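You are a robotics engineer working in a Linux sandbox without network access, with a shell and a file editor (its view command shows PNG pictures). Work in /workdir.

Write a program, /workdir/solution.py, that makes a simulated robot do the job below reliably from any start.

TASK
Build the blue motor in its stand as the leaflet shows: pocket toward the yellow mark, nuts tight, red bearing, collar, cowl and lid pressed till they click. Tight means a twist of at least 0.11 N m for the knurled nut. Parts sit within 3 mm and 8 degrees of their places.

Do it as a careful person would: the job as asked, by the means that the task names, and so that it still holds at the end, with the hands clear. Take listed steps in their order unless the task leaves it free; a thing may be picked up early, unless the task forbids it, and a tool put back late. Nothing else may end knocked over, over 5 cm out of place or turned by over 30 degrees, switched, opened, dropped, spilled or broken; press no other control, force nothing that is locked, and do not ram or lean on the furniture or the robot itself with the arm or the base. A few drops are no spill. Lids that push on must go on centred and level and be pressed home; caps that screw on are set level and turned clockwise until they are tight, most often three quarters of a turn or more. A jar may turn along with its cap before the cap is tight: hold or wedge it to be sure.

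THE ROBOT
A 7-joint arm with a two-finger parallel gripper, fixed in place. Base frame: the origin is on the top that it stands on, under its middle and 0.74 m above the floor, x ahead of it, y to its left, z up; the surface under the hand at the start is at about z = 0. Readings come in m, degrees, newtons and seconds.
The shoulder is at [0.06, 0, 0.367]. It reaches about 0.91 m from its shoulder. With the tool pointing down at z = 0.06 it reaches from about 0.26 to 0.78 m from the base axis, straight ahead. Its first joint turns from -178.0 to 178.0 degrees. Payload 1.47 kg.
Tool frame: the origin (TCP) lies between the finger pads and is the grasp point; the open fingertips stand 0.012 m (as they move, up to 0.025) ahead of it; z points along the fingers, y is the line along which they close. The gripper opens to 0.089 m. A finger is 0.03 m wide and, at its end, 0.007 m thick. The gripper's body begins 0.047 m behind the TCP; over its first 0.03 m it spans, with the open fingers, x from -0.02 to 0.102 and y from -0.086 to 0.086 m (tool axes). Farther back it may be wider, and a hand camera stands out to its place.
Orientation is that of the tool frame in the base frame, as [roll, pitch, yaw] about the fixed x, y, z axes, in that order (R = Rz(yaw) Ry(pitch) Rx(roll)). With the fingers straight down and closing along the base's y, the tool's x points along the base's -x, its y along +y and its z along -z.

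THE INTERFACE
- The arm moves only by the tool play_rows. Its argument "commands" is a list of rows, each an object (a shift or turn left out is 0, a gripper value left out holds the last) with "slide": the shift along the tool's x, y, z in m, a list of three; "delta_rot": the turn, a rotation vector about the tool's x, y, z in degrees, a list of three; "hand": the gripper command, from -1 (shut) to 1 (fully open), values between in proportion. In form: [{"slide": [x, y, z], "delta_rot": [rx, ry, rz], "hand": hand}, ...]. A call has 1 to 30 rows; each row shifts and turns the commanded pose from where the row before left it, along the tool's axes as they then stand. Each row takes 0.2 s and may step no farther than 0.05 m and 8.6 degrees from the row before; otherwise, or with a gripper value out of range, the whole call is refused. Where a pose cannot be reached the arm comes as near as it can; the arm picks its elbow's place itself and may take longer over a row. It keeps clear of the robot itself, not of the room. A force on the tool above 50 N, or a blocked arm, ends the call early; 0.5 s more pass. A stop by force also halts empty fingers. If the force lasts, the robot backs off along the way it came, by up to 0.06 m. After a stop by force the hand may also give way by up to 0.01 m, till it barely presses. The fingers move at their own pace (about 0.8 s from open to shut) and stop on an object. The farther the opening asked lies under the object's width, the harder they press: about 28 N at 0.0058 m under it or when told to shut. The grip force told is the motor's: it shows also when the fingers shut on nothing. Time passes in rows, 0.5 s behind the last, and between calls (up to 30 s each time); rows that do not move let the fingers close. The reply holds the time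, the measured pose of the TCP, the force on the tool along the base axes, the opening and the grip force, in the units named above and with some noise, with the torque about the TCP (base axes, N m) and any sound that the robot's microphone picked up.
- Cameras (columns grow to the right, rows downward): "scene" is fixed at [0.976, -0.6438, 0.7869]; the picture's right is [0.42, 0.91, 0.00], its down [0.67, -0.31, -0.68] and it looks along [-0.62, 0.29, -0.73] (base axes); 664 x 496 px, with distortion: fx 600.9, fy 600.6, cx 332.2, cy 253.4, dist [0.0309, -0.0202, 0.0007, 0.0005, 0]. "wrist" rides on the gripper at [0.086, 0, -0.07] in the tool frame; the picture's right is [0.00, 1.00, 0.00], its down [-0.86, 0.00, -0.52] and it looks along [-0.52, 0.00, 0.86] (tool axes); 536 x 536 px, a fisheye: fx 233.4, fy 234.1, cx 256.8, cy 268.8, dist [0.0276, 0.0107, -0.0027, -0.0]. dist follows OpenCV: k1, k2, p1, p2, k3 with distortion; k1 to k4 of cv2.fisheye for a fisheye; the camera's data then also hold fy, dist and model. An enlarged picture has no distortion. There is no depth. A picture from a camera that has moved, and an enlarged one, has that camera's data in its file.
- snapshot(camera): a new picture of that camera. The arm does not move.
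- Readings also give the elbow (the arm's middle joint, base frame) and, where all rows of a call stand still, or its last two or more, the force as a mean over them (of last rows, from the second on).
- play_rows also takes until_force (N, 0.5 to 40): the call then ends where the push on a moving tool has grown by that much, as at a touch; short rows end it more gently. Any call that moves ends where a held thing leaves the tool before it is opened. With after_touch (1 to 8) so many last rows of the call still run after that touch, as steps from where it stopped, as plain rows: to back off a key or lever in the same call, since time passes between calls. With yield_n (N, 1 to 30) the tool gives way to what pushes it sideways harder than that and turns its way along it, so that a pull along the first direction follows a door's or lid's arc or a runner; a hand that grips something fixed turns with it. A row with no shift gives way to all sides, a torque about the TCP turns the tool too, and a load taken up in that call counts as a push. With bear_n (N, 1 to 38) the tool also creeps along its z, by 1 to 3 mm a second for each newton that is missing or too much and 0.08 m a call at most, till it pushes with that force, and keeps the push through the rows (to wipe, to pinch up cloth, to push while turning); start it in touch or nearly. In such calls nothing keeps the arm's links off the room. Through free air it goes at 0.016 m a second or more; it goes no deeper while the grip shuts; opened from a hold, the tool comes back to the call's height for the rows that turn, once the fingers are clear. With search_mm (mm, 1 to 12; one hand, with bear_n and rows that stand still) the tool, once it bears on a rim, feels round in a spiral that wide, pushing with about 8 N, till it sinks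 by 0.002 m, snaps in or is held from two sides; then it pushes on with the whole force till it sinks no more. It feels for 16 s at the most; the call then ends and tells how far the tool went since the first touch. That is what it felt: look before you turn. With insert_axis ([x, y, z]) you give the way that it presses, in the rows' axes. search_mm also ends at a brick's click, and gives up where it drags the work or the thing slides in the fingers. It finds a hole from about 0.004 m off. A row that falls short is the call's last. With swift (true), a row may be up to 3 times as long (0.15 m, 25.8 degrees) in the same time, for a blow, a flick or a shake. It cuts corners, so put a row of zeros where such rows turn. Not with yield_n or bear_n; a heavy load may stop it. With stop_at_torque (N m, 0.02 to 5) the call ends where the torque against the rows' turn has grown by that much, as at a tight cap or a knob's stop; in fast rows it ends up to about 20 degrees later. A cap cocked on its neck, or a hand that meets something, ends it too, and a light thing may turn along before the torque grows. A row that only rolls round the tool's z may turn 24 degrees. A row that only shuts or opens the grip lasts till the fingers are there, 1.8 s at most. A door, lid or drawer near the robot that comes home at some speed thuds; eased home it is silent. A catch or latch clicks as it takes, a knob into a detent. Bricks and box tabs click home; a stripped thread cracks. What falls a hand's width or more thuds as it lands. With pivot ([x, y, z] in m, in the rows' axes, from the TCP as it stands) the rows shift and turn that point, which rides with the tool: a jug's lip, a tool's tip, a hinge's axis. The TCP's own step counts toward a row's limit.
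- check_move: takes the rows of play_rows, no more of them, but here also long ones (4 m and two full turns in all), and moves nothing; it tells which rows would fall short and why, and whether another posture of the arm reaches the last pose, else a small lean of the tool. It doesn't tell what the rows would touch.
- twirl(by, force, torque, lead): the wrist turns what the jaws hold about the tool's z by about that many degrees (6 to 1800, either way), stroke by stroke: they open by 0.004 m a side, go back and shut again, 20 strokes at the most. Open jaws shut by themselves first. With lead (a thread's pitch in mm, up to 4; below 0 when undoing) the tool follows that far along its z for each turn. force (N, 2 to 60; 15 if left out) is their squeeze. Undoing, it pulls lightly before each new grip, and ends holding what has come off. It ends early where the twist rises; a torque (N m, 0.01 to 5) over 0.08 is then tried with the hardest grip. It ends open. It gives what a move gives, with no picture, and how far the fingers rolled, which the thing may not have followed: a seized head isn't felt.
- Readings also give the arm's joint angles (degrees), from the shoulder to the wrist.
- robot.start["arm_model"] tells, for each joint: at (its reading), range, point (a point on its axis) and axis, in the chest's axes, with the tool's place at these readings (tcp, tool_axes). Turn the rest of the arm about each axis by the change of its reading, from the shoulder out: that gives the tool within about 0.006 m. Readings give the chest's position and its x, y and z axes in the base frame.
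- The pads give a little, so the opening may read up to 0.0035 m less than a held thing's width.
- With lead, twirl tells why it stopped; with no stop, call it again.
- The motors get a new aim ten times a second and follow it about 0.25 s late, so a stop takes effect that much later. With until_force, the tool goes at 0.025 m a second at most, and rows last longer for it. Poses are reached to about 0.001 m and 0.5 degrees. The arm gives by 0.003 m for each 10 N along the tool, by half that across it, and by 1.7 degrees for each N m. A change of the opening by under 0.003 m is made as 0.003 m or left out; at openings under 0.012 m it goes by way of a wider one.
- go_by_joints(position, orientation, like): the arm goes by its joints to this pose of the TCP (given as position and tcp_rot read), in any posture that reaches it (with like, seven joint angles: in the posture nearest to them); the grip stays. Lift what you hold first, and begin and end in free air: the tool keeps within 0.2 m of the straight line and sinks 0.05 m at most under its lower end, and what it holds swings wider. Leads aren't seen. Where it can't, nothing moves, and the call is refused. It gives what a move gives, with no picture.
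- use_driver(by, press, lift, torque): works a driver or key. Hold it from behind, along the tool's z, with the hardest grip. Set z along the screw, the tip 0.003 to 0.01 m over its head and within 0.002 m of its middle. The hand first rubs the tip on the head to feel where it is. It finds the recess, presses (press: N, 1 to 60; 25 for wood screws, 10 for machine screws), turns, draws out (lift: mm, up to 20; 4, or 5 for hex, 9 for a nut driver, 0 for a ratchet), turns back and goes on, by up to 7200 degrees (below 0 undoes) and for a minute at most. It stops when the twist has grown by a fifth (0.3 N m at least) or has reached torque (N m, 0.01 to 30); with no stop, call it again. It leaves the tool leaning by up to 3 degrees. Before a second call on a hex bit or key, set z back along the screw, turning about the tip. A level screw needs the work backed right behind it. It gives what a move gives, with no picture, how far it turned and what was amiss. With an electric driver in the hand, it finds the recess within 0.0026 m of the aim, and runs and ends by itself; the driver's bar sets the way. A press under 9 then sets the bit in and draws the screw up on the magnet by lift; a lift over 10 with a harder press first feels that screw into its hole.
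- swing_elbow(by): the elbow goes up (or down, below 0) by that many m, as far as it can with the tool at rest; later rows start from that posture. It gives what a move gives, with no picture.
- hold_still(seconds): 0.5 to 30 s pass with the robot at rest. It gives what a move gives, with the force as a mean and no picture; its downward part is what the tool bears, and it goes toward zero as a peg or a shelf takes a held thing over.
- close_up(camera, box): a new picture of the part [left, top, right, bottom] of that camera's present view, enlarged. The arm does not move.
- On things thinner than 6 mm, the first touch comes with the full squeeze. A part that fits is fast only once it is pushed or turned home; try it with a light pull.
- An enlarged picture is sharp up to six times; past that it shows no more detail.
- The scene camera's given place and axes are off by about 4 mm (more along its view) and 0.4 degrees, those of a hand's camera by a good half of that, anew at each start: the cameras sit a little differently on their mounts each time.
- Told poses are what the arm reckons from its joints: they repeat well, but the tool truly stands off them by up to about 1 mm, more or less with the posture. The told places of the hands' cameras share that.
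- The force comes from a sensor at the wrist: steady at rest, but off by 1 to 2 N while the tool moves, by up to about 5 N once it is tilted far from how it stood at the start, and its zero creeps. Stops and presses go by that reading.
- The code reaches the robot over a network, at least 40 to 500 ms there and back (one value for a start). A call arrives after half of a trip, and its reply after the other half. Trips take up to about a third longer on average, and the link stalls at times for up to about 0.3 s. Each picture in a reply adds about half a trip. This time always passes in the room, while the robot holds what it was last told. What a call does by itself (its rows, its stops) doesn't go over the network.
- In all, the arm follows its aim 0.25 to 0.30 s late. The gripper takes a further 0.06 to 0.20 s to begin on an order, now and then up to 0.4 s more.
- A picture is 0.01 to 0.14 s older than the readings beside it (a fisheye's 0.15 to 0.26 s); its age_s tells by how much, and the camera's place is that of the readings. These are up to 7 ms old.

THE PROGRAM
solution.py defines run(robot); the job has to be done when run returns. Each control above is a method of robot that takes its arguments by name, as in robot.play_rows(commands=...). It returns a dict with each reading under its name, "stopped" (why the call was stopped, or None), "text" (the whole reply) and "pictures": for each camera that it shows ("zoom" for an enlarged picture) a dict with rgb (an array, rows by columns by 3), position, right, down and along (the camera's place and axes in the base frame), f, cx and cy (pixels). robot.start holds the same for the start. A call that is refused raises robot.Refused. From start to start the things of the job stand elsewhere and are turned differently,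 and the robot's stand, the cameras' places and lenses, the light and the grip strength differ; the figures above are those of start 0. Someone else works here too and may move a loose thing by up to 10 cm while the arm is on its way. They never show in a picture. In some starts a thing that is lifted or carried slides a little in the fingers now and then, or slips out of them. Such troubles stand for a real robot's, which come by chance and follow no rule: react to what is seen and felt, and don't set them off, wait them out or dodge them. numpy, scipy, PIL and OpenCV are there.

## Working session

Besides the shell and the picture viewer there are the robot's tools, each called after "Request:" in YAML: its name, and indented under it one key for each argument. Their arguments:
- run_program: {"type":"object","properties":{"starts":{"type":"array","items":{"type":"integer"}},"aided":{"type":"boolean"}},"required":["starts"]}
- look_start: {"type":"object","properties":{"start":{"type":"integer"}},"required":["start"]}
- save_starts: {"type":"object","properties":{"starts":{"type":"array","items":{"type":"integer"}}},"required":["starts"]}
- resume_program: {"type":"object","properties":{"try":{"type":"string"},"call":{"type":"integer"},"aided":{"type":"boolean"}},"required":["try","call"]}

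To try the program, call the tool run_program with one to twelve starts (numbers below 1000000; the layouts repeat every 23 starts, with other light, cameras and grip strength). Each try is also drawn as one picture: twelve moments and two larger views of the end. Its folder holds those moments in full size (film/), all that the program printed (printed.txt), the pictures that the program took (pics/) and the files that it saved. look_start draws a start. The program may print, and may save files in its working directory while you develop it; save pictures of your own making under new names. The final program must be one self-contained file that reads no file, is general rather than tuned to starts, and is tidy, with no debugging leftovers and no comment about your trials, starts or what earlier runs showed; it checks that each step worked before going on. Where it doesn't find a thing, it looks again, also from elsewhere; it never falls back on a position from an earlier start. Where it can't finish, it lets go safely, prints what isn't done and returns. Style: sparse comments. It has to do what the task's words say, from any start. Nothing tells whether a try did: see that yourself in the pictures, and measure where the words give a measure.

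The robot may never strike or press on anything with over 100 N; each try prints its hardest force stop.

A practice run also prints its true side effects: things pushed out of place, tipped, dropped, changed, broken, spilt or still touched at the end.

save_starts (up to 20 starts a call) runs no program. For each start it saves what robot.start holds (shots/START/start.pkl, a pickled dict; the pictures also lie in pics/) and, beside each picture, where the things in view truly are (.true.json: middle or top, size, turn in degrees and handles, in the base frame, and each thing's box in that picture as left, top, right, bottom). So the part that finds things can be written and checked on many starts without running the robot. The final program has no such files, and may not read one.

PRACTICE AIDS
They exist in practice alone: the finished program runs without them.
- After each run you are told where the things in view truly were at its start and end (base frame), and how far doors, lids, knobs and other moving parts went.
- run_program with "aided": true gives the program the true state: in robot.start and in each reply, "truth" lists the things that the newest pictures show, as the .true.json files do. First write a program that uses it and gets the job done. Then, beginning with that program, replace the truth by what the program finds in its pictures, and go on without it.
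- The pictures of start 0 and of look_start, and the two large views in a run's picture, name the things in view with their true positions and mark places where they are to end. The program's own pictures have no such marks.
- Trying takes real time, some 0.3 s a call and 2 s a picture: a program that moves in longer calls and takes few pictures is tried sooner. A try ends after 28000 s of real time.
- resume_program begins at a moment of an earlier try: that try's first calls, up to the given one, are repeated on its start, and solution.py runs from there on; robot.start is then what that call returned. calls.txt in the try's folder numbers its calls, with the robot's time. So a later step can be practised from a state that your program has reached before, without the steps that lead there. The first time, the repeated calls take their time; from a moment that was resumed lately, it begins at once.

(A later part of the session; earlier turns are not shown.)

```bash
cd /workdir && cat src/j_job.py
```

```text
@dataclass
class Seat:
    """Heights (mm) of a part's foot where it meets its place and where it comes to rest, and the push that gets it there.

    The fingertips can go no lower than floor. A part that clicks is then pressed, with the fingers gap apart, till they stand at the height home.
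    """
    entry: float
    rest: float
    push: float = 5
    presses: tuple = ()
    home: float = 0.0
    gap: float = 0.0
    floor: float = 0.0


FIRM = (15, 20, 25, 30, 34, 38)
SEATS = {DRIVE: Seat(49, 40, 8), RED_BEARING: Seat(52, 44, 5, FIRM, 52.3, floor=53), STATOR: Seat(53, 49, 8),
         ROTOR: Seat(54, 10, 8), SPACER: Seat(138, 90, floor=93.6), GREEN_BEARING: Seat(138, 97), SHIELD: Seat(124, 96, 8),
         NUT: Seat(119, 111.7, 4), FAN: Seat(138, 114.7), COLLAR: Seat(138, 127, 5, FIRM, 135.1, 0.0085),
         COWL: Seat(130, 107, 5, FIRM, 142.8), CAPACITOR: Seat(80, 53), LID: Seat(97, 83, 5, (8, 11, 14, 17, 20), 101.1)}
OUTBOARD = (POCKET, CAPACITOR, LID)
NUT_TOP, NUT_PITCH, NUT_TORQUE = 0.1212, 0.8, 0.15


class Job(Bench):
    def __init__(self, robot):
        super().__init__(robot)
        self.done = []

    def build(self):
        self.persist(self.find_stand)
        self.frame = Part(DRIVE, self.stand, self.yaw)
        self.persist(self.survey)
        self.persist(self.clear_stand)
        for kind in KINDS:
            for _ in range(self.wanted(kind) + 2):
                if self.wanted(kind):
                    self.persist(self.put_in, kind)
                    self.persist(self.finish, self.built[-1])
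            if self.wanted(kind):
                raise Trouble(f"the {kind.name} does not stay in its place")
            self.done.append(kind)

    def persist(self, step, *args):
        trouble = None
        for _ in range(7):
            try:
                self.start_over(trouble)
                return step(*args)
            except (Slipped, Blocked) as new:
                trouble = new
        raise trouble

    def place_of(self, kind):
        if kind is NUT:
            x, y = corners(ROD * MM)[(0, 2, 1, 3)[sum(part.kind is NUT for part in self.built)]]
            p = self.frame.p + turn("z", self.frame.yaw) @ [x, y, 0]
        elif kind in OUTBOARD:
            p = self.pocket
        else:
            p = self.shaft if kind in (SPACER, GREEN_BEARING, FAN, COLLAR) else self.frame.p
        return at_height(p, SEATS[kind].rest * MM)

    def square_heading(self, offset=0.0):
        az = azimuth(self.stand)
        return az + wrap(self.frame.yaw - offset - az, 90)

    def heading_for(self, kind):
        if kind in OUTBOARD:
            outward = wrap(self.yaw - 90 - azimuth(self.stand))
            return azimuth(self.stand) + (outward if abs(outward) < 110 else wrap(outward, 180))
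        if kind is STATOR:
            return self.yaw - self.held.yaw
        return self.square_heading(self.held.yaw if kind.period else 0.0)

    def put_in(self, kind):
        """Gets a part into its place, where it may also have dropped from the fingers."""
        if kind is CAPACITOR:
            self.straighten()
        try:
            heading = self.bring(kind)
            self.insert(self.place_of(kind), heading, SEATS[kind])
        except Slipped:
            if self.held.kind is not kind or apart(self.foot, self.place_of(kind)) > 0.006:
                raise
            self.held, self.arm.holding = None, 0.0
        self.built.append(Part(kind, self.place_of(kind), self.frame.yaw))

    def finish(self, part):
        """Lets go of a part in its place, makes it fast and checks it. One that is not there counts as loose again."""
        kind = part.kind
        if kind is NUT:
            self.screw_down(part)
            return
        if self.held:
            self.let_go()
        if SEATS[kind].presses:
            self.press(part)
        if self.inspect(part) is None:
            self.built.remove(part)
        elif kind in (STATOR, SHIELD):
            self.straighten()

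    def bring(self, kind):
        """Holds a part over its place. One that has slid in the fingers is put down and gripped anew."""
        for regrips_left in (2, 1, 0):
            self.take(kind)
            self.arm.clicked, heading = False, self.heading_for(kind)
            first, sure = self.in_hand()
            self.carry(self.holding_at(at_height(self.place_of(kind), self.hover()), heading))
            self.arm.raise_elbow()
            last, still = self.in_hand()
            if np.linalg.norm(last - first) < 1.2 * MM and still > 0.6 * sure:
                self.held.foot += np.clip(last, -1.5 * MM, 1.5 * MM) * [0.5, 1, 0] * (still > 0.3)
                break
            if regrips_left:
                self.set_down()
        return heading

    def hover(self):
        return max([0.05] + [part.p[2] + part.kind.height for part in self.built]) + 0.015

    def in_hand(self):
        """How far off its place in the tool frame the camera sees the held part, and how well."""
        arm, held = self.arm, self.held
        arm.rest()
        part = Part(held.kind, self.foot, arm.pose.heading + held.yaw)
        view = self.eye.look(part.edges, 0.008)
        seen = fit_place([view], best_place(view, part, 6 * MM, 0.75 * MM))
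        return (seen.p - part.p) @ arm.axes, seen.sure

    def insert(self, place, heading, seat):
        """Lowers the held part into its place, feeling for it where it stops short."""
        arm, kind = self.arm, self.held.kind
        lowest = max(seat.rest * MM, seat.floor * MM - kind.tips)
        for _ in range(3):
            self.align(self.holding_at(at_height(place, self.foot[2]), heading))
            over = self.holding_at(at_height(place, (seat.entry + 3) * MM), heading)
            if arm.move(over, step=0.005, until_force=8):
                self.align(over)
            arm.bear(seat.push, 2 + (self.foot[2] - lowest) / 0.014, yield_n=3)
            if self.foot[2] > lowest + 0.003:
                arm.bear(8, 1, search_mm=3)
                arm.bear(seat.push, 1 + max(0.0, self.foot[2] - lowest) / 0.014, yield_n=3)
            if self.foot[2] < lowest + 0.003:
                return
            self.go(arm.pose.at(over.p[2] + 0.005), step=0.005)
        raise Blocked(f"the {kind.name} does not go into its place")

    def touch(self, place, heading, height, gap=0.0):
        """Sets the fingertips down lightly on what stands at this place."""
        arm = self.arm
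        over = Pose(at_height(place, height + 0.007 + tip_reach(gap)), heading)
        self.go(arm.pose.at(max(TRAVEL, arm.p[2])))
        arm.grip(gap)
        self.travel(over.shifted(0.015 * UP))
        self.align(over.shifted(0.015 * UP))
        if arm.move(over, step=0.004, until_force=4):
            self.align(over)
        arm.bear(4, 2.4, yield_n=3)

    def press(self, part):
        arm, seat = self.arm, SEATS[part.kind]
        for attempt in range(4):
            heading = self.heading_for(part.kind)
            if attempt % 2 and part.kind is COLLAR:
                heading -= np.copysign(90, wrap(heading - azimuth(self.stand)))
            self.touch(part.p, heading, seat.home * MM + 0.002, seat.gap)
            for force in seat.presses:
                if not arm.clicked and arm.tips[2] / MM > seat.home - 3:
                    arm.bear(force, 2.4, yield_n=8)
            height = arm.tips[2] / MM - seat.home
            self.go(arm.pose.shifted(0.01 * UP), step=0.005)
            if height < (2.5 if arm.clicked else 0.3):
                return
            arm.clicked, part = False, self.inspect(part) or part
        raise Trouble(f"the {part.kind.name} does not click home")

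    def straighten(self):
        """Turns the stator in its seat, by shutting the fingers on its pocket, till that faces the mark."""
        outward = -toward(self.yaw + 90)
        place = at_height(self.frame.p + POCKET_OUT * MM * outward, SEATS[STATOR].rest * MM)
        for tries_left in (2, 1, 0):
            seen = self.inspect(Part(POCKET, at_height(self.pocket, place[2])))
            if seen is None:
                raise Trouble("the pocket is not to be seen")
            off = abs((seen.p - place) @ toward(self.yaw))
            if off < (2 if tries_left else 5) * MM:
                return
            pose = grasp_pose(place + 0.005 * outward, POCKET.width, POCKET.tips, self.heading_for(POCKET), 0, 0)
            self.travel(pose.at(TRAVEL))
            self.arm.grip(POCKET.width + 2 * off + 0.008)
            if tries_left and self.arm.move(pose, step=0.005, until_force=8):
                self.arm.grip(0)
                self.arm.grip(POCKET.width + 0.008)
                self.pocket = place
        raise Trouble("the pocket does not face the mark")

    def screw_down(self, nut):
        """Twirls a nut till it stops twice at the torque, and feels that it has come all the way down."""
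        arm = self.arm
        self.held, arm.holding = None, 0.0
        for _ in range(3):
            arm.grip(NUT.width + 0.009)
            if apart(arm.p, nut.p) > 0.005:
                self.travel(Pose(at_height(nut.p, TRAVEL), self.square_heading()))
            stops = 0
            for tips in (118.5, 117.5, *[115.5] * 5):
                if stops < 2:
                    arm.grip(NUT.width + 0.009)
                    pose = Pose(at_height(nut.p, tips * MM + tip_reach(NUT.width)), arm.pose.heading)
                    arm.move(pose, step=0.004, until_force=8)
                    self.align(pose.at(arm.p[2]))
                    rolled = arm.twirl(by=1800, lead=NUT_PITCH, torque=NUT_TORQUE, force=15)["fingers rolled"]
                    twist = re.search(r"([\d.]+) N m", arm.stopped)
                    tight = "rose to the torque" in arm.stopped or twist and float(twist[1]) > 0.125
                    stops = 0 if not tight else stops + 1 if abs(rolled) < 45 else 1
            arm.grip(NUT.width + 0.009)
            self.go(arm.pose.shifted(0.015 * UP), step=0.005)
            self.go(arm.pose.at(TRAVEL))
            arm.unwind()
            self.touch(nut.p, self.square_heading(), NUT_TOP)
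            height = arm.tips[2] - NUT_TOP
            self.go(arm.pose.shifted(0.01 * UP), step=0.005)
            if height < -0.0015:
                self.built.remove(nut)
            if height < -0.0015 or height < 0.0012 and stops == 2:
                return
        raise Trouble("a nut is not tight")

    def locate(self, kind, place, back):
        """Where a part sits near this place, and the view of it from above."""
        part = Part(kind, place, self.yaw if kind is STATOR else self.frame.yaw)
        heading = self.heading_for(kind) if kind in OUTBOARD else self.square_heading()
        self.travel(self.eye.above(place - back * toward(heading), heading, TRAVEL))
        view = self.look_at(part, 0.008)
        return fit_place([view], best_place(view, part, 4 * MM, 0.75 * MM, range(-12, 13, 3))), view

    def inspect(self, fitted):
        """The part as it sits in its place, or None. The next ones' places are taken from it."""
        kind = fitted.kind
        for back in (0.0, 0.02, -0.015):
            part, view = self.locate(kind, fitted.p, back)
            if part.sure > 0.3:
                break
        else:
            return None
        if kind in (DRIVE, SHIELD):
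            self.frame = part
        elif kind is RED_BEARING:
            self.frame.p = part.p
        elif kind is STATOR:
            self.pocket = part.p - POCKET_OUT * MM * toward(part.yaw + 90)
        elif kind in OUTBOARD:
            self.pocket = part.p
        if kind in (ROTOR, SPACER, SHIELD, FAN):
            tip = fit_place([view], best_place(view, Part(SHAFT_TIP, at_height(part.p, 0)), 2 * MM, 0.25 * MM))
            self.shaft = tip.p if tip.sure > 0.6 else part.p
        return part


def run(robot):
    job = Job(robot)
    try:
        job.build()
    except (Trouble, robot.Refused) as trouble:
        print(f"Stopped: {trouble}. Not done:", ", ".join(kind.name for kind in KINDS if kind not in job.done))
    with suppress(Trouble, robot.Refused):
        job.withdraw()
```

```bash
cd /workdir && cat src/i_bench.py
```

```text
CARRY = 0.025
TALL = (DRIVE, STATOR, ROTOR, COWL, CAPACITOR)


@dataclass
class Held:
    """A part in the hand: its foot in the tool frame, and its turn against the hand's heading."""
    kind: Kind
    foot: np.ndarray
    yaw: float
    grasp: Grasp


class Bench:
    """Knows what stands where, and picks up and sets down loose parts."""

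    def __init__(self, robot):
        self.arm = Arm(robot)
        self.eye = Eye(self.arm)
        self.loose, self.built = [], []
        self.held = None
        self.fallen = set()

    def wanted(self, kind):
        if kind.upright:
            return self.wanted(kind.upright) * (kind.upright in self.fallen)
        return (4 if kind is NUT else 1) - sum(part.kind is kind for part in self.built) - bool(self.held and self.held.kind is kind)

    def known(self, kind):
        """The surest sightings of a kind, as many as are still wanted."""
        parts = [part for part in self.loose if kind in (part.kind, part.kind.upright) and part.sure]
        return sorted(parts, key=lambda part: -part.trust)[:self.wanted(kind)]

    def standing(self):
        return [part for part in self.loose if part in self.known(part.kind) or part.sure > 0.55 and self.wanted(part.kind)]

    def room(self, *without):
        return self.fixed.plus(part for part in self.standing() + self.built if part not in without)

    def go(self, *poses, **options):
        if not self.arm.move(*poses, **options):
            raise Blocked(f"the arm was stopped: {self.arm.stopped}")
        self.arm.settle()

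    def way_over(self, goal):
        return self.arm.pose.at(max(TRAVEL, self.arm.p[2])), goal.at(max(TRAVEL, goal.p[2]))

    def travel(self, goal):
        """Up, across and down to goal, with an empty hand."""
        self.go(*self.way_over(goal))
        self.arm.raise_elbow()
        if goal.p[2] < TRAVEL:
            self.go(goal)

    def carry(self, goal):
        """Takes the held part to goal, no higher than what stands in the way asks for."""
        arm, held, room = self.arm, self.held, self.room()
        disc = Grid([0, 0], 0.07, 0.07, 0.005).points(0).reshape(-1, 3)
        load = np.vstack([disc[np.linalg.norm(disc, axis=1) <= held.kind.radius], np.linspace(0, held.kind.height * UP, 12)])
        load = held.foot + load @ goal.axes
        heights = -(goal.axes @ held.foot)[2] + np.arange(CARRY, 0.17, 0.01)
        way = [arm.pose, *arm.pose.way_to(goal.at(arm.p[2]), 0.015)]
        z = [next((z for z in heights if room.clearance(pose.at(z), arm.opening, arm.opening, load) > 0.014), heights[-1])
             for pose in way] + [goal.p[2]]
        z = np.minimum(np.maximum.accumulate(z), np.maximum.accumulate(z[::-1])[::-1])
        steps = [pose.at(max(z[k:k + 2])) for k in range(len(way) - 1) for pose in way[k:k + 2]]
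        self.go(*steps, goal, step=0.017)

    def align(self, goal):
        """Takes out what a long move has left over."""
        for _ in range(3):
            if np.linalg.norm(self.arm.p - goal.p) > 0.6 * MM or abs(wrap(self.arm.pose.heading - goal.heading)) > 0.6:
                self.go(goal)

    def find_stand(self):
        arm, eye = self.arm, self.eye
        grid = Grid([0.45, 0], 0.5, 0.75, 2 * MM)
        found = [c for picture in arm.robot.start["pictures"].values()
                 for c in stand_candidates(View(picture, colour_gain(picture["rgb"])), grid)]
        guesses = [xy for _, xy in sorted(found, key=lambda c: -c[0]) if 0.25 < apart(xy, SHOULDER) < 0.7]
        for guess in guesses + [SHOULDER + 0.42 * toward(a) for a in (0, -35, 35)]:
            az = azimuth(guess)
            top = eye.above(at_height(SHOULDER + max(apart(guess, SHOULDER), 0.38) * toward(az), 0), az, 0.36)
            arm.move(arm.pose.at(0.4))
            arm.go_by_joints(top.at(0.4))
            self.go(top)
            arm.rest()
            eye.gain = colour_gain(eye.wide().picture["rgb"])
            view = eye.look(at_height(guess, 0.04)[None], 0.19)
            for _, xy in stand_candidates(view, Grid(guess, 0.15, 0.15, MM)):
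                yaw, share = mark_yaw(view, at_height(xy, 0))
                if share > 0.25 and self.measure_stand(at_height(xy, 0), yaw):
                    return
        raise Trouble("the stand was not found")

    def measure_stand(self, middle, yaw):
        arm, eye, az = self.arm, self.eye, azimuth(middle)
        shots = []
        for roll, over in ((-100, True), (-100, False), (0, False), (0, True), (100, True), (100, False)):
            self.go(eye.above(middle, az + roll, 0.175) if over else Pose(at_height(middle, 0.175), az + roll))
            arm.raise_elbow()
            arm.rest()
            shots.append((eye.look(at_height(middle, 0.02)[None], 0.088), arm.axes, eye.off_hand()))
        stand, mount, bias = calibrate(shots, Part(STAND, middle, yaw))
        if stand.sure > 0.5:
            self.stand, self.yaw, eye.mount, eye.bias = stand.p, stand.yaw, mount, bias
        return stand.sure > 0.5

    def sweep(self, middle, half_x, half_y, roll=0):
        az = azimuth(middle)
        self.travel(Pose(at_height(SHOULDER + np.clip(apart(middle, SHOULDER) - 0.04, 0.33, 0.64) * toward(az), 0.33), az + roll))
        self.arm.rest()
        return self.eye.sweep(middle, half_x, half_y, self.yaw), Grid(middle, half_x + 0.04, half_y + 0.03, MM, self.yaw)

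    def survey(self):
        sweeps = [self.sweep(self.stand + x * toward(self.yaw), 0.16, 0.235) for x in (-0.26, 0.02, 0.3)]
        self.top = stitched([sweeps[k][0] for k in (0, 2, 1)], Grid(self.stand, 0.5, 0.32, MM, self.yaw))
        leaflet, yaw, share = find_leaflet(self.top, self.stand, self.yaw)
        if share < 0.4:
            raise Trouble("the leaflet was not found")
        self.fixed = Room(np.vstack([ROBOT_SOLIDS, Part(STAND, self.stand, self.yaw).solids]), leaflet, yaw)
        for sweep in sweeps:
            self.chart(*sweep)
        for kind in LOOKS:
            self.search(kind, self.wanted(kind))

    def spot(self, view, grid, kinds=LOOKS):
        return spot_parts(view, grid, [kind for kind in kinds if self.wanted(kind)], self.fixed, self.built)

    def chart(self, view, grid, kinds=LOOKS):
        """Enters what a view shows; of two sightings in one place the surer one stays."""
        self.loose = [part for part in self.loose if self.wanted(part.kind)]
        for part in self.spot(view, grid, kinds):
            rivals = [old for old in self.loose if apart(old.p, part.p) < 0.4 * (old.kind.width + part.kind.width) + 0.002]
            same = [old for old in rivals if old.kind is part.kind and apart(old.p, part.p) < 0.004]
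            if same:
                same[0].sure = max(same[0].sure, part.sure)
            elif all(old.trust < part.sure for old in rivals):
                surer = self.fixed.plus(self.built + [old for old in self.standing() if old.trust > part.sure])
                if surer.distance(part.p[None] + MM * UP)[0] > 0:
                    part.doubts += bool(part.kind in TALL or part.kind.upright) and in_line(view, part, surer)
                    self.loose = [old for old in self.loose if old not in rivals] + [part]

    def search(self, kind, count=1, near=None):
        """Looks over the bench, from ever new places, till that many of a kind are known."""
        spots = [(self.stand + turn("z", self.yaw) @ [x, y, 0], roll)
                 for xs, y, roll in (((-0.26, 0.02, 0.3), 0.1, 0), ((-0.26, 0.02, 0.3), -0.12, 0), ((-0.38, -0.12, 0.16, 0.4), 0.0, 70))
                 for x in xs]
        if near is not None:
            spots = [(near, 0), *sorted(spots, key=lambda spot: apart(spot[0], near) + spot[1])]
        for middle, roll in spots:
            if sum(part.trust > 0.3 for part in self.known(kind)) < count:
                self.chart(*self.sweep(middle, 0.14, 0.14, roll))

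    def viewpoint(self, p):
        az, r = azimuth(p), apart(p, SHOULDER)
        if r > 0.33:
            return Pose(at_height(SHOULDER + np.clip(r - 0.085, 0.3, 0.68) * toward(az), TRAVEL), az)
        aside = -60 if toward(az + 90) @ toward(self.yaw + 90) > 0 else 60
        return Pose(at_height(SHOULDER + 0.29 * toward(az), TRAVEL), az + aside)

    def look_at(self, part, spare):
        self.arm.rest()
        return self.eye.look(part.edges, spare)

    def measure(self, part):
        """Looks at a part and its neighbours from above and corrects its place; one that is not there is struck off."""
        self.travel(self.viewpoint(part.p))
        view = self.look_at(part, 0.015)
        seen = sight(view, part.kind, part.p)
        there = seen.sure > (0.55 if part.kind.upright else 0.4)
        if there:
            part.p, part.yaw = seen.p, seen.yaw
            part.sure = part.sure if seen.sure > 0.6 else min(part.sure, seen.sure)
        else:
            part.sure, part.doubts = 0.0, part.doubts + 1
        self.chart(self.eye.look(part.p[None], 0.085), Grid(part.p, 0.11, 0.11, MM))
        self.chart(self.eye.wide(), Grid((part.p + self.stand) / 2, *(np.abs(part.p - self.stand)[:2] / 2 + 0.15), 2 * MM), TALL)
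        return view if there and part in self.loose else None

    def lift(self, part, grasp, first_view):
        """Grips a part; False if it has moved, is out of reach or was missed."""
        arm, kind = self.arm, part.kind
        over = grasp.pose.shifted((kind.height - kind.tips + 0.03) * UP)
        if not arm.can_reach(*self.way_over(over), grasp.pose):
            part.misses.append((grasp.pose, np.inf))
            return False
        part.misses.append((grasp.pose, 2))
        self.travel(over)
        arm.grip(grasp.opening)
        view = self.look_at(part, 0.008)
        if fit_place([view], part).sure < 0.25:
            part.doubts += 1
            return False
        seen = fit_place([first_view, view], part)
        spin = seen.yaw - part.yaw
        pose = Pose(seen.p + turn("z", spin) @ (grasp.pose.p - part.p), grasp.pose.heading + spin, grasp.pose.tilt)
        part.p, part.yaw = seen.p, seen.yaw
        self.align(pose.at(over.p[2]))
        if not arm.move(pose, step=0.003, until_force=8):
            if arm.p[2] > pose.p[2] + 1.5 * MM:
                return False
            self.go(arm.pose.shifted(MM * UP))
        arm.grip(0)
        arm.rest()
        if abs(arm.opening - grasp.width) > (0.75 if kind in (*TWINS, LYING_NUT) else 4.5) * MM:
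            part.doubts += 1
            if kind in TWINS and abs(arm.opening - TWINS[kind].width) < 0.5 * MM:
                part.kind, part.sure, part.doubts = TWINS[kind], 1.0, 0
            arm.grip(grasp.opening)
            return False
        yaw = part.yaw - arm.pose.heading
        squared = wrap(yaw, 90) if kind is SHIELD else 0.0
        self.held = Held(kind, (part.p - arm.p) @ arm.axes * [1, 0, 1], yaw - squared, grasp)
        arm.holding = arm.opening
        self.loose.remove(part)
        return True

    def holding_at(self, foot, heading):
        """The pose that brings the held part's foot to this place."""
        tilt = self.held.grasp.pose.tilt
        return Pose(foot - Pose(foot, heading, tilt).axes @ self.held.foot, heading, tilt)

    @property
    def foot(self):
        return self.arm.p + self.arm.axes @ self.held.foot

    def let_go(self, gap=0.008):
        arm, held = self.arm, self.held
        part = Part(held.kind, self.foot, arm.pose.heading + held.yaw)
        self.held, arm.holding = None, 0.0
        arm.grip(held.grasp.width + gap)
        self.go(arm.pose.shifted((held.kind.height - held.kind.tips + 0.012) * UP), step=0.01)
        return part

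    def is_bare(self, part):
        return colours(self.top.sample(self.top.project(part.footprint)[None]))["white"].mean() < 0.03

    def free_spots(self, part, grasp):
        """Bare places near a part where this grasp can set it down and a plain one can take it up later."""
        kind = part.kind
        room = self.room(part).plus([Part(MOTOR, self.stand, self.yaw)])
        spots = Grid(self.stand, 0.33, 0.18, 0.015, self.yaw).points(0).reshape(-1, 3)
        radius = np.linalg.norm(spots[:, :2] - SHOULDER[:2], axis=1)
        gap = np.minimum(room.distance(spots + MM * UP) - min(kind.radius, 0.04), 0.035)
        good = (radius > 0.27) & (radius < 0.66) & (gap > 0.006) & (np.linalg.norm(spots - self.stand, axis=1) > 0.11)
        spots, cost = spots[good], (np.linalg.norm(spots - part.p, axis=1) - 15 * gap)[good]
        for spare, twists in ((0.014, (0,)), (0.01, (-30, 30, -60, 60, -90, 90)), (0.005, (0, -45, 45, -90, 90))):
            for spot, twist in product(spots[np.argsort(cost)], twists):
                spin = azimuth(spot) - azimuth(part.p) + twist
                pose = Pose(spot + turn("z", spin) @ (grasp.pose.p - part.p), grasp.pose.heading + spin, grasp.pose.tilt)
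                there = Part(kind, spot, part.yaw + spin)
                if reachable(pose) and room.distance(there.footprint).min() > spare and self.is_bare(there) \
                        and self.room(part).clearance(pose, grasp.width, grasp.opening) > spare / 2 \
                        and plan_grasp(there, room, True, self.suits(there), spare / 2):
                    yield spot, pose.heading

    def suits(self, part):
        """The stator has to be held so that the last joint can turn its pocket to the mark."""
        return lambda heading: part.kind is not STATOR or abs(wrap(self.yaw + heading - part.yaw - azimuth(self.stand))) < MAX_ROLL

    def set_down(self):
        """Puts the held part on a free spot."""
        arm, held = self.arm, self.held
        part = Part(held.kind, self.foot, arm.pose.heading + held.yaw)
        for spot, heading in self.free_spots(part, replace(held.grasp, pose=self.holding_at(self.foot, arm.pose.heading))):
            over = self.holding_at(spot + 0.012 * UP, heading)
            if arm.can_reach(arm.pose.shifted(0.03 * UP), over):
                self.carry(over)
                arm.move(over.shifted(-0.013 * UP), step=0.0012, until_force=3)
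                self.loose.append(self.let_go())
                self.loose[-1].p[2] = 0
                return
        raise Trouble(f"there is no room to set the {held.kind.name} down")

    def stand_up(self):
        """Gives the lying part in the hand a quarter turn and sets it on its foot, or lets it down as far as the hand can."""
        arm, held, kind = self.arm, self.held, self.held.kind.upright
        pose = replace(arm.pose, tilt=held.grasp.pose.tilt - np.copysign(90, held.grasp.pose.tilt))
        foot = pose.axes @ (held.foot + held.kind.height / 2 * UP @ arm.axes) - kind.height / 2 * UP
        foot[2] = min(foot[2], (hand_points(held.grasp.width, held.grasp.opening) @ pose.axes[2]).min() - 2.5 * MM)
        self.held = Held(kind, foot @ pose.axes, 0.0, replace(held.grasp, pose=pose))
        self.set_down()

    def fetch(self, part, view=None):
        """Brings a part to a free spot."""
        view = view or self.measure(part)
        grasp = view and plan_grasp(part, self.room(part), False)
        if grasp and next(self.free_spots(part, grasp), None) and self.lift(part, grasp, view):
            self.set_down()

    def easiest_to_move(self, part, extra=()):
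        """A part that no plain grasp can take, or a neighbour that hems it in."""
        def cost(other):
            grasp = plan_grasp(other, self.room(other), False)
            if grasp is None or other is part:
                return grasp.cost if grasp else np.inf
            room = self.room(part, other).plus(extra)
            return grasp.cost + (2 if plan_grasp(part, room, True, self.suits(part), 0.003) else
                                 15 if plan_grasp(part, room, False) else 30 + 100 * apart(part.p, other.p))

        own = cost(part)
        near = [other for other in self.standing() if other.kind is not REST and apart(other.p, part.p) < 0.16]
        return part if own < 4 else min(near, key=cost)

    def choose(self, kind, near):
        """A part of this kind. One that is not found may lie on its side or have been taken for its twin."""
        self.search(kind, near=near)
        if not self.known(kind):
            self.fallen.add(kind)
            self.search(kind, near=near)
        if not self.known(kind):
            twins = [part for part in self.loose if part.kind is TWINS.get(kind) and part.sure]
            if not twins:
                raise Trouble(f"the {kind.name} was not found")
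            twin = min(twins, key=lambda part: part.trust)
            twin.kind, twin.sure = kind, 1.0
        return min(self.known(kind), key=lambda part: (len(part.misses), apart(part.p, self.stand)))

    def take(self, kind):
        last = None
        for _ in range(16):
            part = self.choose(kind, last)
            last, view = part.p, self.measure(part)
            if view is None:
                continue
            grasp = plan_grasp(part, self.room(part), True, self.suits(part))
            if grasp is None:
                other = self.easiest_to_move(part)
                part.doubts += part.sure < 0.6
                self.fetch(other, view if other is part else None)
            elif self.lift(part, grasp, view):
                if part.kind is kind:
                    return
                self.stand_up()
        raise Trouble(f"the {kind.name} could not be picked up")

    def hemmed_in(self):
        """Parts that the grown motor would keep the hand from taking at their turn."""
        motor = self.fixed.plus([Part(MOTOR, self.stand, self.yaw)])
        for k, kind in enumerate(KINDS[1:], 1):
            for part in self.known(kind):
                room = motor.plus(other for other in self.standing() if other is not part and other.kind not in KINDS[:k])
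                if not (plan_grasp(part, room, True, self.suits(part), 0.003) if apart(part.p, self.stand) < 0.16
                        else plan_grasp(part, motor, False, margin=0.005)):
                    yield part

    def clear_stand(self):
        for _ in range(10):
            part = min(self.hemmed_in(), key=lambda part: len(part.misses), default=None)
            if part is None:
                return
            self.fetch(self.easiest_to_move(part, [Part(MOTOR, self.stand, self.yaw)]))

    def start_over(self, trouble):
        """After a slip or a stop: frees the hand and looks for what has fallen."""
        arm = self.arm
        if isinstance(trouble, Slipped):
            lost = self.foot
            self.fallen.add(self.held.kind.upright or self.held.kind)
            self.held, arm.holding = None, 0.0
            arm.rest(1.5)
            if arm.opening > 0.002:  # it still hangs by a rod or a rim
                arm.move(arm.pose.at(0.03), step=0.003, until_force=4)
                arm.grip(arm.opening + 0.02)
            self.go(arm.pose.at(max(arm.p[2] + 0.02, TRAVEL)))
            self.chart(*self.sweep(at_height(lost, 0), 0.14, 0.14))
        elif trouble and self.held:
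            self.set_down()

    def withdraw(self):
        """Puts down what the hand still holds and takes the hand clear."""
        with suppress(Trouble):
            if self.held:
                self.set_down()
        self.arm.holding = 0.0
        if self.held:
            self.arm.move(self.arm.pose.shifted(-self.foot[2] * UP), step=0.003, until_force=3)
            self.let_go()
        self.go(self.arm.pose.at(0.3))
```

```bash
cd /workdir && cat src/e_parts.py src/f_eye.py; cat lg.sh; cat trace.py
```

```text
def post(radius, top, x=0.0, y=0.0, half=0.0):
    """Solids are rows of x, y, yaw, half sides, corner radius and top."""
    return np.array([x * MM, y * MM, 0, half * MM, half * MM, radius * MM, top * MM])


def placed_solids(solids, p, yaw):
    solids = np.array(solids)
    solids[:, :2] = solids[:, :2] @ turn("z", yaw)[:2, :2].T + p[:2]
    return solids + [0, 0, yaw, 0, 0, 0, p[2]]


@dataclass(eq=False)
class Kind:
    """A part's drawing. It is gripped across width, with the fingertips tips above its foot.

    Where it matters, the hand's heading is the part's turn plus across, give or take whole periods.
    The drawing of a part that lies on its side names its upright kind.
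    """
    name: str
    radius: float
    height: float
    width: float
    tips: float
    edges: list
    solids: list = None
    period: float = 0.0
    across: float = 0.0
    upright: "Kind" = None

    def __post_init__(self):
        self.solids = self.solids or [post(self.radius, self.height)]
        self.radius, self.height, self.width, self.tips = np.array([self.radius, self.height, self.width, self.tips]) * MM
        self.edges = np.vstack(self.edges)


def lying(kind, profile, marks=()):
    """A round part on its side, its foot toward its turn. profile gives its radius from one height to another."""
    half, thick = kind.height / MM / 2, max(r for _, _, r in profile)
    grip = next(r for low, high, r in profile if low < half < high)
    edges = [side(half, -0.8 * r, 0.8 * r, thick, NOT_GREEN, (a,)) for r, a in ((profile[0][2], 0), (profile[-1][2], 180))]
    solids = []
    for low, high, r in profile:
        edges += [side(r, s * (half - low - 1), s * (half - high + 1), thick, NOT_GREEN, (180 + 90 * s,)) for s in (-1, 1)]
        solids.append(np.array([half - (low + high) / 2, 0, 0, (high - low) / 2, r, 0, thick + r]) * MM)
    return Kind(kind.name, np.hypot(half, profile[0][2]), 2 * thick, 2 * grip, 1, [*edges, *marks], solids, 360, upright=kind)


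ROD = 26.5
POCKET_OUT = 49.5
DRIVE = Kind("drive end shield", 45, 79, 80, 58,
             [circle(7.6, 4, DARK), circle(14.7, 12.2, ANY), side(31.85, -20, 20, 9, LIGHT)],
             [post(0, 12, half=32), *(post(5, 79, *c) for c in corners(ROD))], period=90, across=45)
RED_BEARING = Kind("red bearing", 13, 8, 26, 2,
                   [circle(10.63, 8, RED), circle(7.14, 8, less(RED)), circle(5.22, 8, DARK)])
STATOR = Kind("stator", 64, 50, 62, 34,
              [circle(31, 50, BLUE), circle(28.6, 50, DARK), circle(17.2, 38.3, DARK),
               circle(13.1, 31, DARK, y=-POCKET_OUT), circle(15.1, 31, ANY, y=-POCKET_OUT)],
              [post(31.5, 50), post(15, 31, y=-POCKET_OUT)], period=90)
ROTOR = Kind("rotor", 16.5, 128, 8, 88, [circle(15.0, 78.5, LIGHT), circle(1.4, 128, LIGHT, count=24)],
             [post(16.5, 80), post(5, 128)])
SPACER = Kind("spacer", 7.5, 7, 15, 1.5, [circle(7.25, 6.5, ANY), circle(4.5, 6.5, DARK)])
GREEN_BEARING = Kind("green bearing", 11, 7, 22, 1.5,
                     [circle(8.8, 7, GREEN), circle(6.07, 7, less(GREEN)), circle(4.17, 7, DARK)])
SHIELD = Kind("fan end shield", 45, 17, 64, 3.5,
              [circle(5.13, 17, DARK), side(31.85, -28, 28, 10.7, LIGHT), *(circle(3.6, 10.7, DARK, *c, 30) for c in corners(ROD))],
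              [post(0, 11, half=32), post(26, 14), post(13, 17)], period=90)
NUT = Kind("knurled nut", 8, 14, 15.9, 6, [circle(7.4, 14, BRASS), circle(2.7, 14, DARK)])
FAN = Kind("fan", 22.5, 12.5, 44, 1, [circle(3.2, 12.4, DARK), circle(22.5, 1.7, LIGHT)])
COLLAR = Kind("collar", 7.5, 8, 14.8, 2, [circle(7.5, 7.5, WARM), circle(3.18, 7.5, DARK)])
COWL = Kind("cowl", 28.5, 36, 57, 20, [*(circle(r, 36.3, LIGHT) for r in (11.6, 16.6, 21.5)),
                                        *(circle(r, 36.3, DARK) for r in (14.3, 19.3, 24.3))])
CAPACITOR = Kind("capacitor", 13, 44, 22, 32, [circle(8, 44.2, LIGHT), circle(11, 41.3, YELLOW)])
LID = Kind("lid", 15, 18, 30, 7, [circle(14, 18, ANY), circle(15, 17, ANY)])
KINDS = (DRIVE, RED_BEARING, STATOR, ROTOR, SPACER, GREEN_BEARING, SHIELD, NUT, FAN, COLLAR, COWL, CAPACITOR, LID)
LYING_ROTOR = lying(ROTOR, [(0, 42, 4.3), (42, 48, 5.7), (48, 80, 16.5), (80, 106, 3.4), (106, 128, 2.6)])
LYING_NUT = lying(NUT, [(0, 3.3, 5.9), (3.3, 14, 7.95)], [side(3.7, s * 6.5, s * 7.5, 8, NOT_GREEN, (0, 0)) for s in (-1, 1)])
LYING_CAPACITOR = lying(CAPACITOR, [(0, 41, 11), (42, 44, 8.5)], [side(15.5, -7, 7, 21, YELLOW, (0, 0, 0))])
TWINS = {NUT: COLLAR, COLLAR: NUT}  # alike in glare; the fingers tell them apart
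MOTOR = Kind("motor", 64, 145, 0, 0, [circle(1, 0, ANY)], [post(3, 120, half=32), post(29, 146), post(15, 100, y=-POCKET_OUT)])
REST = Kind("rotor rest", 56, 48, 80, 0, [side(29.8, -25, 25, 48, WARM), circle(7.4, 48, DARK)],
            [post(0, 8, half=40), post(0, 49, half=30)], period=90)
STAND = Kind("stand", 93, 49, 0, 0, [circle(12, 40, DARK), side(39.85, -14, 14, 40, WARM), side(65.7, -45, 45, 5.2, BLUE),
                                     *(circle(5, 10, LIGHT, *c, 24) for c in corners(56))],
             [post(0, 6, half=66), post(0, 49, half=40), *(post(6, 11, *c) for c in corners(56))], period=360)
SHAFT_TIP = Kind("shaft", 4, 138, 0, 0, [circle(1.4, 138, LIGHT, count=24)])
POCKET = Kind("pocket", 15, 31, 30, 25, [circle(13.1, 31, DARK), circle(15.1, 31, ANY)])
PLATE = 0.006
ROBOT_SOLIDS = np.array([[0, 0.047, 0, 0.137, 0.173, 0, 0.1], [*SHOULDER[:2], 0, 0, 0, 0.065, 0.42]])


@dataclass(eq=False)
class Part:
    """A part with the middle of its foot at p."""
    kind: Kind
    p: np.ndarray
    yaw: float = 0.0
    sure: float = 1.0
    doubts: int = 0
    misses: list = field(default_factory=list)

    @property
    def trust(self):
        return self.sure - 0.2 * self.doubts

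    @property
    def edges(self):
        return placed(self.kind.edges, self.p, turn("z", self.yaw))

    @property
    def solids(self):
        return placed_solids(self.kind.solids, self.p, self.yaw)

    @property
    def footprint(self):
        cells = Grid(self.p, 0.07, 0.07, 0.004, self.yaw).points(self.p[2] + MM).reshape(-1, 3)
        return cells[solid_distance(self.solids, cells) < 0.002]


def best_place(view, part, span, cell, turns=(0,)):
    """The part, shifted and turned to where its edges stand out most."""
    shifts = Grid(part.p, span, span, cell).points(part.p[2]).reshape(-1, 1, 3)
    best = (-np.inf, part)
    for yaw in part.yaw + np.array(turns if part.kind.period else (0,)):
        trial = np.repeat(placed(part.kind.edges[::2], 0, turn("z", yaw))[None], len(shifts), 0)
        trial[..., :3] += shifts
        strength = edge_strength(view, trial, 0.7 * cell)
        if strength.max() > best[0]:
            best = (strength.max(), Part(part.kind, shifts[strength.argmax(), 0], yaw))
    return best[1]


def fit_place(views, part):
    """The part where its drawing lies on the pictures' edges; sure is the share that does."""
    def scene(x):
        grown = np.hstack([edges[:, :3] + 0.5 * MM * np.tanh(2 * x[4]) * edges[:, 3:6], edges[:, 3:]])
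        return [(view, placed(grown, x[:3] * MM, turn("z", x[3]))) for view in views]

    edges = part.kind.edges
    prior = np.array([0, 0, 0.3 if len(views) > 1 else 100, 0.05 if part.kind.period else 100, 1])
    x, quality = fit_edges(scene, np.r_[part.p / MM, part.yaw, 0], prior=prior)
    return Part(part.kind, at_height(x * MM, part.p[2]), x[3], quality)
class Eye:
    """The wrist camera. Its told pose is off by mount, which rides with the hand, and by bias, which does not."""

    def __init__(self, arm):
        self.arm = arm
        self.lens = arm.robot.start["pictures"]["wrist"]
        self.place = arm.axes.T @ (self.lens["position"] - arm.p)
        self.axes = arm.axes.T @ camera_axes(self.lens)
        self.gain = colour_gain(self.lens["rgb"])
        self.mount, self.bias = np.zeros((2, 2, 3))

    def view(self, picture):
        return View(picture, self.gain, self.mount @ self.arm.axes.T - self.bias)

    def wide(self):
        return self.view(self.arm.robot.snapshot(camera="wrist")["pictures"]["wrist"])

    def off_hand(self):
        """The shift and the turn from where the hand carries the camera to its told pose."""
        arm, picture = self.arm, self.wide().picture
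        twist = Rotation.from_matrix(camera_axes(picture) @ (arm.axes @ self.axes).T)
        return np.array([picture["position"] - arm.p - arm.axes @ self.place, twist.as_rotvec()])

    def local(self, points):
        return ((points - self.arm.p) @ self.arm.axes - self.place) @ self.axes

    def enlarged(self, middle, half):
        u, v = np.clip(middle, half, self.lens["rgb"].shape[0] - 1 - half)
        reply = self.arm.robot.close_up(camera="wrist", box=[u - half, v - half, u + half, v + half])
        return self.view(reply["pictures"]["zoom"])

    def look(self, edges, spare):
        """An enlarged picture of these edges and what lies within spare of them."""
        q = self.local(edges[:, :3])
        uv = project(self.lens, q)
        half = np.ptp(uv, axis=0).max() / 2 + self.lens["f"] * spare / np.linalg.norm(q, axis=1).mean()
        return self.enlarged((uv.min(0) + uv.max(0)) / 2, np.clip(half, 45, 130))

    def sweep(self, middle, half_x, half_y, yaw):
        """A sharp picture of this part of the bench, put together from enlargements."""
        uv = project(self.lens, self.local(Grid(middle, half_x, half_y, 0.01, yaw).points(0.01))).reshape(-1, 2)
        low, high = uv.min(0), uv.max(0)
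        counts = np.ceil((high - low) / 125).astype(int)
        half = max(45, ((high - low) / counts).max() / 2 + 3)
        tiles = [low + (np.array(k) + 0.5) * (high - low) / counts for k in np.ndindex(*counts)]
        tiles = [tile for tile in tiles if (np.abs(uv - tile) < half).all(1).sum() > 12]
        views = sorted((self.enlarged(tile, half) for tile in tiles), key=lambda view: view.picture["f"])
        return stitched([self.wide(), *views], Grid(middle, half_x + 0.06, half_y + 0.06, 0.5 * MM, yaw))

    def above(self, point, heading, z):
        """The pose that has the camera straight over point."""
        return Pose(at_height(point - self.place[0] * toward(heading), z), heading)


def stand_candidates(view, grid):
    r, g, b = np.moveaxis(view.plan(grid, 0.04) + 1, -1, 0)
    wood = (r > 1.13 * g) & (r < 1.7 * g) & (g > 1.2 * b) & (g < 2.1 * b) & (r > 90)
    score = grid.ring_mean(wood, 0.015, 0.038) - grid.ring_mean(wood, 0.062, 0.075) - 0.5 * grid.ring_mean(wood, 0, 0.008)
    return grid.peaks(score, 0.2, 0.07, 3)


def mark_yaw(view, middle):
    """The turn of the stand, whose -y side bears the yellow mark, and how much of the mark shows."""
    def yellow(yaw):
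        r, g, b = np.moveaxis(view.plan(Grid(middle - 0.055 * toward(yaw + 90), 0.025, 0.008, MM, yaw), 0.004), -1, 0)
        return ((g > 0.8 * r) & (g > 1.7 * b) & (r > 130)).mean()

    share, yaw = max((yellow(yaw), yaw) for yaw in range(-180, 180, 2))
    return yaw, share


def calibrate(shots, stand):
    """The stand's place and the camera's mount and bias, from views of it with the hand's axes and Eye.off_hand."""
    views, hands, offs = zip(*shots)
    terms = np.vstack([np.hstack([hand, np.eye(3)[:, :2]]) for hand in hands])
    bias = np.linalg.lstsq(terms, np.hstack(offs).T, rcond=None)[0][3:].T @ np.eye(2, 3)
    seen = [fit_place([view], best_place(view, stand, 12 * MM, MM, (-3, 0, 3))) for view in views]
    spots = [view.project(part.edges[::5, :3]) for view, part in zip(views, seen)]

    def scene(x):
        for view, hand in zip(views, hands):
            view.correct(x[3:].reshape(2, 3) * MM @ hand.T - bias)
        edges = Part(STAND, at_height(x * MM, 0), x[2]).edges
        return [(view, edges) for view in views]

    def misses(x):
        return np.concatenate([(view.project(edges[::5, :3]) - uv).ravel() for (view, edges), uv in zip(scene(x), spots)])

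    start = np.r_[stand.p[:2] / MM, stand.yaw, np.zeros(6)]
    rough = least_squares(lambda x: np.r_[misses(x), 6 * x[3:]], start, loss="soft_l1", f_scale=3).x
    x, quality = fit_edges(scene, rough, (2.5, 1.5, 0.8, 0.5))
    return Part(STAND, at_height(x * MM, 0), x[2], quality), x[3:].reshape(2, 3) * MM, bias
#!/bin/bash
# lg.sh run start [pattern]
grep -E "${3:-.}" runs/$(printf %03d $1)_start$2/log.txt | grep -v "swing_elbow\|twirl\|changed by as much" | sed 's/; the commanded.*//; s/ extra: \[\]//; s/  */ /g' | cut -c1-${W:-170}


# ---- development tracing (not part of the final program)
import pickle,time,traceback
np.set_printoptions(precision=1,suppress=True,linewidth=200)
TR={'drive end shield':DRIVE,'blue motor stator':STATOR,'cage rotor':ROTOR,'bearing spacer':SPACER,'green sealed bearing':GREEN_BEARING,'fan end shield':SHIELD,'cooling fan':FAN,'little yellow capacitor':CAPACITOR,'red sealed bearing':RED_BEARING,'knurled nut':NUT,'fan collar':COLLAR,'blue fan cowl':COWL,'pocket lid':LID}
LOG=open('log.txt','w',buffering=1)
def log(*a): print(f'[{PX.n}]',*a,file=LOG)
class Proxy:
    def __init__(s,r): s.r=r; s.n=0; s.start=r.start; s.Refused=r.Refused; s.last=r.start; s.truth=[]
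    def __getattr__(s,k):
        f=getattr(s.r,k)
        def g(**a):
            s.n+=1; s.last=r=f(**a)
            if r.get('truth') and k in('close_up','snapshot'): s.truth=r['truth']
            if k in('twirl',) or (r.get('stopped') or 'heard' in r['text'] or 'short' in r['text'] or 'out of reach' in r['text']): log('   *',k,{x:y for x,y in a.items() if x!='commands'},extra(r))
            return r
        return g
def extra(r):
    return ' | '.join(l for l in r['text'].split('\n') if not l.startswith(('time','position','tcp_rot','ft_force','moment','grip_','joint','elbow','chest','truth')))[:300]
def rel(p): return (np.array(p)-JOB.stand)@turn('z',JOB.yaw)*1000 if hasattr(JOB,'stand') else np.array(p)*1000
def tru(kind,p):
    T=[t for t in PX.truth if TR.get(t['name']) in (kind,kind.upright or kind)]
    if not T: return ''
    t=min(T,key=lambda t:apart(t['centre'],p)); return f"TRUE {rel(t['centre'])} z{t['foot_top_z']} tilt{t['tilt']} yaw{t['yaw']}"
def hook(cls,name,after):
    f=getattr(cls,name)
    def g(s,*a,**k):
        r=f(s,*a,**k); after(s,r,*a,**k); return r
    setattr(cls,name,g)
def where(): return ('foot',rel(JOB.foot)) if JOB.held else ('tips',rel(JOB.arm.tips))
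hook(Bench,'survey',lambda s,r:log('survey',s.stand*1000,'%.1f'%s.yaw,'mount',s.eye.mount.ravel()*1000,s.eye.bias.ravel()*1000,'gain',s.eye.gain.round(2).tolist(),' '.join('%s:%.2f'%(p.kind.name[:5],p.sure) for p in s.loose)) or pickle.dump((s.stand,s.yaw,(s.eye.mount,s.eye.bias),s.eye.gain,s.fixed.leaflet,s.fixed.leaflet_yaw),open('cal.pkl','wb')))
hook(Bench,'sweep',lambda s,r,m,*a:log('sweep',rel(m)))
hook(Bench,'measure',lambda s,r,p:log('measure' if r else 'measure MISS',p.kind.name+' LYING %.0f'%p.yaw*bool(p.kind.upright),rel(p.p),'%.2f'%p.sure,tru(p.kind,p.p),'extra:',[(x.kind.name[:5],round(float(x.sure),2),rel(x.p).round()[:2].tolist()) for x in s.loose if x.sure and s.wanted(x.kind) and x not in s.known(x.kind)]))
hook(Bench,'lift',lambda s,r,p,g,v:log('lift' if r else 'lift FAIL',p.kind.name,rel(p.p),'cost %.1f tilt %d'%(g.cost,g.pose.tilt),'roll %.0f w %.1f'%(g.pose.roll,s.arm.opening*1000),s.held and s.held.foot*1000,'' if r else str(p.misses[-1][1])+tru(p.kind,p.p)))
hook(Bench,'set_down',lambda s,r,*a:log('set_down',rel(s.loose[-1].p)))
hook(Arm,'bear',lambda s,r,f,t,**k:log('  bear',f,*k,*where(),'w %.1f'%(s.opening*1000),r.get('mean force','')))
hook(Arm,'twirl',lambda s,r,**k:log('  screw',rel(s.tips),r.get('fingers rolled'),r['stopped']))
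hook(Job,'in_hand',lambda s,r:log('  in hand',s.held.kind.name[:5],'d',r[0]*1000,'q %.2f'%r[1],rel(s.foot),'w %.1f'%(s.arm.opening*1000),tru(s.held.kind,s.foot)))
hook(Job,'locate',lambda s,r,k,p,b:log('  locate',k.name,rel(r[0].p),'yaw %.1f q %.2f'%(wrap(r[0].yaw-s.yaw),r[0].sure),tru(k,p)))
hook(Job,'finish',lambda s,r,k:log('DONE' if k in s.built else 'NOT THERE',k.kind.name,'t %.0f'%s.arm.reply['time'],'shaft',rel(s.shaft) if hasattr(s,'shaft') else ''))
_so=Bench.start_over
def so(s,t):
    if t is None: return
    k=s.held and s.held.kind; p=s.held and s.foot
    log('TROUBLE',repr(t),k and k.name,s.held and rel(p)); print('!',type(t).__name__,k and k.name,s.held and rel(p)); _so(s,t); log('after',k and tru(k,p))
Bench.start_over=so
_init=Job.__init__
def init(s,robot):
    global JOB
    JOB=s; _init(s,robot)
Job.__init__=init
_run=run
def run(robot):
    global PX
    PX=Proxy(robot); t=time.time(); c=time.process_time()
    try: _run(PX)
    except Exception: traceback.print_exc(file=LOG); print(traceback.format_exc()[-400:])
    print('built',len(JOB.built),'calls',PX.n,'real %.0f cpu %.0f'%(time.time()-t,time.process_time()-c))
```

```bash
cd /workdir && W=200 ./lg.sh 44 207 | sed -n 1,40p; sed -n 150,162p runs/044_start207/calls.txt | cut -c1-300
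```

```text
[39] sweep [-260. 0. 0.]
[51] sweep [20. 0. 0.]
[60] sweep [300. 0. 0.]
[60] survey [ 399.9 -225.1 0. ] -0.1 mount [-0.9 3. 1.4 -0. 0.3 6.4] [ 1.5 0.2 0. 1.8 -1.1 0. ] gain [0.99, 0.98, 0.93] colla:0.97 knurl:0.95 knurl:0.94 drive:0.73 lid:0.62 stato:0.58 rotor:1.00 knurl
[65] measure collar [-77.2 60.6 0. ] 0.97 TRUE [-77. 60. 4.] z[0.0, 0.008] tilt0 yaw43.0
[77] lift collar [-77.3 60.5 0. ] cost 3.8 tilt 0 roll 31 w 14.9 [12.2 -0. 25.7] 
[82] set_down [-74.1 119.9 0. ]
[87] measure drive end shield [-168.4 86. 0. ] 0.90 TRUE [-168. 85.9 40. ] z[0.0, 0.079] tilt0 yaw130.0
[97] lift drive end shield [-168.5 86. 0. ] cost 0.6 tilt 0 roll 34 w 79.6 [ 0.1 -0. 73.6] 
[99] in hand drive d [-0.1 -0.1 0. ] q 0.87 [-168.7 85.6 0. ] w 79.6 TRUE [-169. 85.9 40. ] z[0.0, 0.079] tilt0 yaw130.0
[103] in hand drive d [-0.4 0. -0. ] q 0.84 [-0.5 -0.2 64.6] w 79.6 TRUE [ -0.9 0.1 104. ] z[0.065, 0.144] tilt0 yaw90.0
[108] bear 8 yield_n foot [ 0.9 -0.6 39.8] w 79.6 [-1.82, 0.33, 4.58]
[113] locate drive end shield [ 0.4 -0.4 40. ] yaw -0.1 q 1.00 TRUE [ 0.1 0.1 80. ] z[0.04, 0.119] tilt0 yaw90.0
[113] DONE drive end shield t 157 shaft 
[118] measure red bearing [ 60.4 -146. 0. ] 1.00 TRUE [ 60.2 -145.9 4. ] z[0.0, 0.008] tilt0 yaw-106.0
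[130] lift red bearing [ 60.4 -146. 0. ] cost 0.0 tilt 0 roll 0 w 26.0 [-0.2 -0. 26.6] 
[132] in hand red b d [-0.3 -0.2 -0. ] q 0.83 [ 60.1 -146.3 0. ] w 26.0 TRUE [ 60.2 -146.9 4. ] z[0.0, 0.008] tilt0 yaw-106.0
[136] in hand red b d [-0.3 0.3 0. ] q 0.72 [ -0.2 -0.3 133.8] w 26.0 TRUE [ 0.1 -0.9 138. ] z[0.134, 0.142] tilt0 yaw-64.0
[141] bear 5 yield_n foot [ 1.1 -1.2 50.4] w 26.0 [-0.81, 1.24, 4.04]
[153] bear 4 yield_n tips [ 0.7 -0.4 53.3] w 0.0 [-0.93, 0.86, 2.88]
[154] bear 15 yield_n tips [ 0.7 -0.4 53.2] w 0.0 [-3.59, 3.29, 14.38]
[155] bear 20 yield_n tips [ 0.7 -0.5 53.1] w 0.0 [-5.41, 4.55, 19.78]
[156] * play_rows {'bear_n': 25, 'yield_n': 8} mean force: [-6.82, 4.72, 24.53] | heard: snap
[156] bear 25 yield_n tips [ 0.5 -0.5 52.2] w 0.0 [-6.82, 4.72, 24.53]
[157] * play_rows {} stops so far: 1, the hardest at 50 N | stopped in row 2: the force on the tool passed its limit at 50 N (the readings are from after the stop)
[157] TROUBLE Blocked('the arm was stopped: stopped in row 2: the force on the tool passed its limit at 50 N (the readings are from after the stop)
[157] after None
[164] bear 4 yield_n tips [ 1.1 -0.5 52.2] w 0.0 [-0.94, 0.77, 2.49]
[168] locate red bearing [ 0.4 -0.5 44. ] yaw -0.1 q 1.00 TRUE [ 0.1 -0.9 48. ] z[0.044, 0.052] tilt0 yaw-63.0
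[168] DONE red bearing t 241 shaft 
[173] measure stator [-275.8 54. 0. ] 0.62 TRUE [-283. 38.8 25. ] z[0.0, 0.05] tilt0 yaw-27.0
[182] lift stator [-275.8 53.8 0. ] cost 2.8 tilt -15 roll 0 w 61.9 [15.4 0. 55.3] 
[187] set_down [-240.5 -30.1 0. ]
[192] measure stator [-240.5 -29.9 0. ] 1.00 TRUE [-247.9 -45.2 25. ] z[0.0, 0.05] tilt0 yaw-26.0
[204] lift stator [-240.5 -30. 0. ] cost 0.7 tilt 0 roll 43 w 61.9 [ 0.3 -0. 54.7] 
[206] in hand stato d [-0.6 -0.3 -0. ] q 0.56 [-240.5 -30.1 0. ] w 61.9 TRUE [-247.9 -45.2 25. ] z[0.0, 0.05] tilt0 yaw-26.0
[210] in hand stato d [-0.3 0.3 0. ] q 0.52 [ 0. 0.3 133.2] w 61.9 TRUE [ 0.1 -15.9 158. ] z[0.133, 0.184] tilt1 yaw0.0
[215] bear 8 yield_n foot [ 0.7 -1.2 48.7] w 61.9 [-1.18, -0.4, 1.77]
[220] locate stator [ 0.4 -0.5 49. ] yaw -0.1 q 0.89 TRUE [ 1.1 -16.9 74. ] z[0.049, 0.099] tilt0 yaw0.0
[223] locate pocket [ 0.4 -49.1 49. ] yaw -0.1 q 1.00 
150 210.7 s play_rows
151 211.6 s play_rows
152 212.6 s play_rows
153 215.7 s play_rows
154 218.8 s play_rows
155 221.9 s play_rows
156 225.1 s play_rows
157 226.1 s play_rows
158 227.6 s play_rows
159 228.5 s play_rows
160 229.7 s play_rows
161 231.0 s play_rows
162 231.9 s play_rows
```

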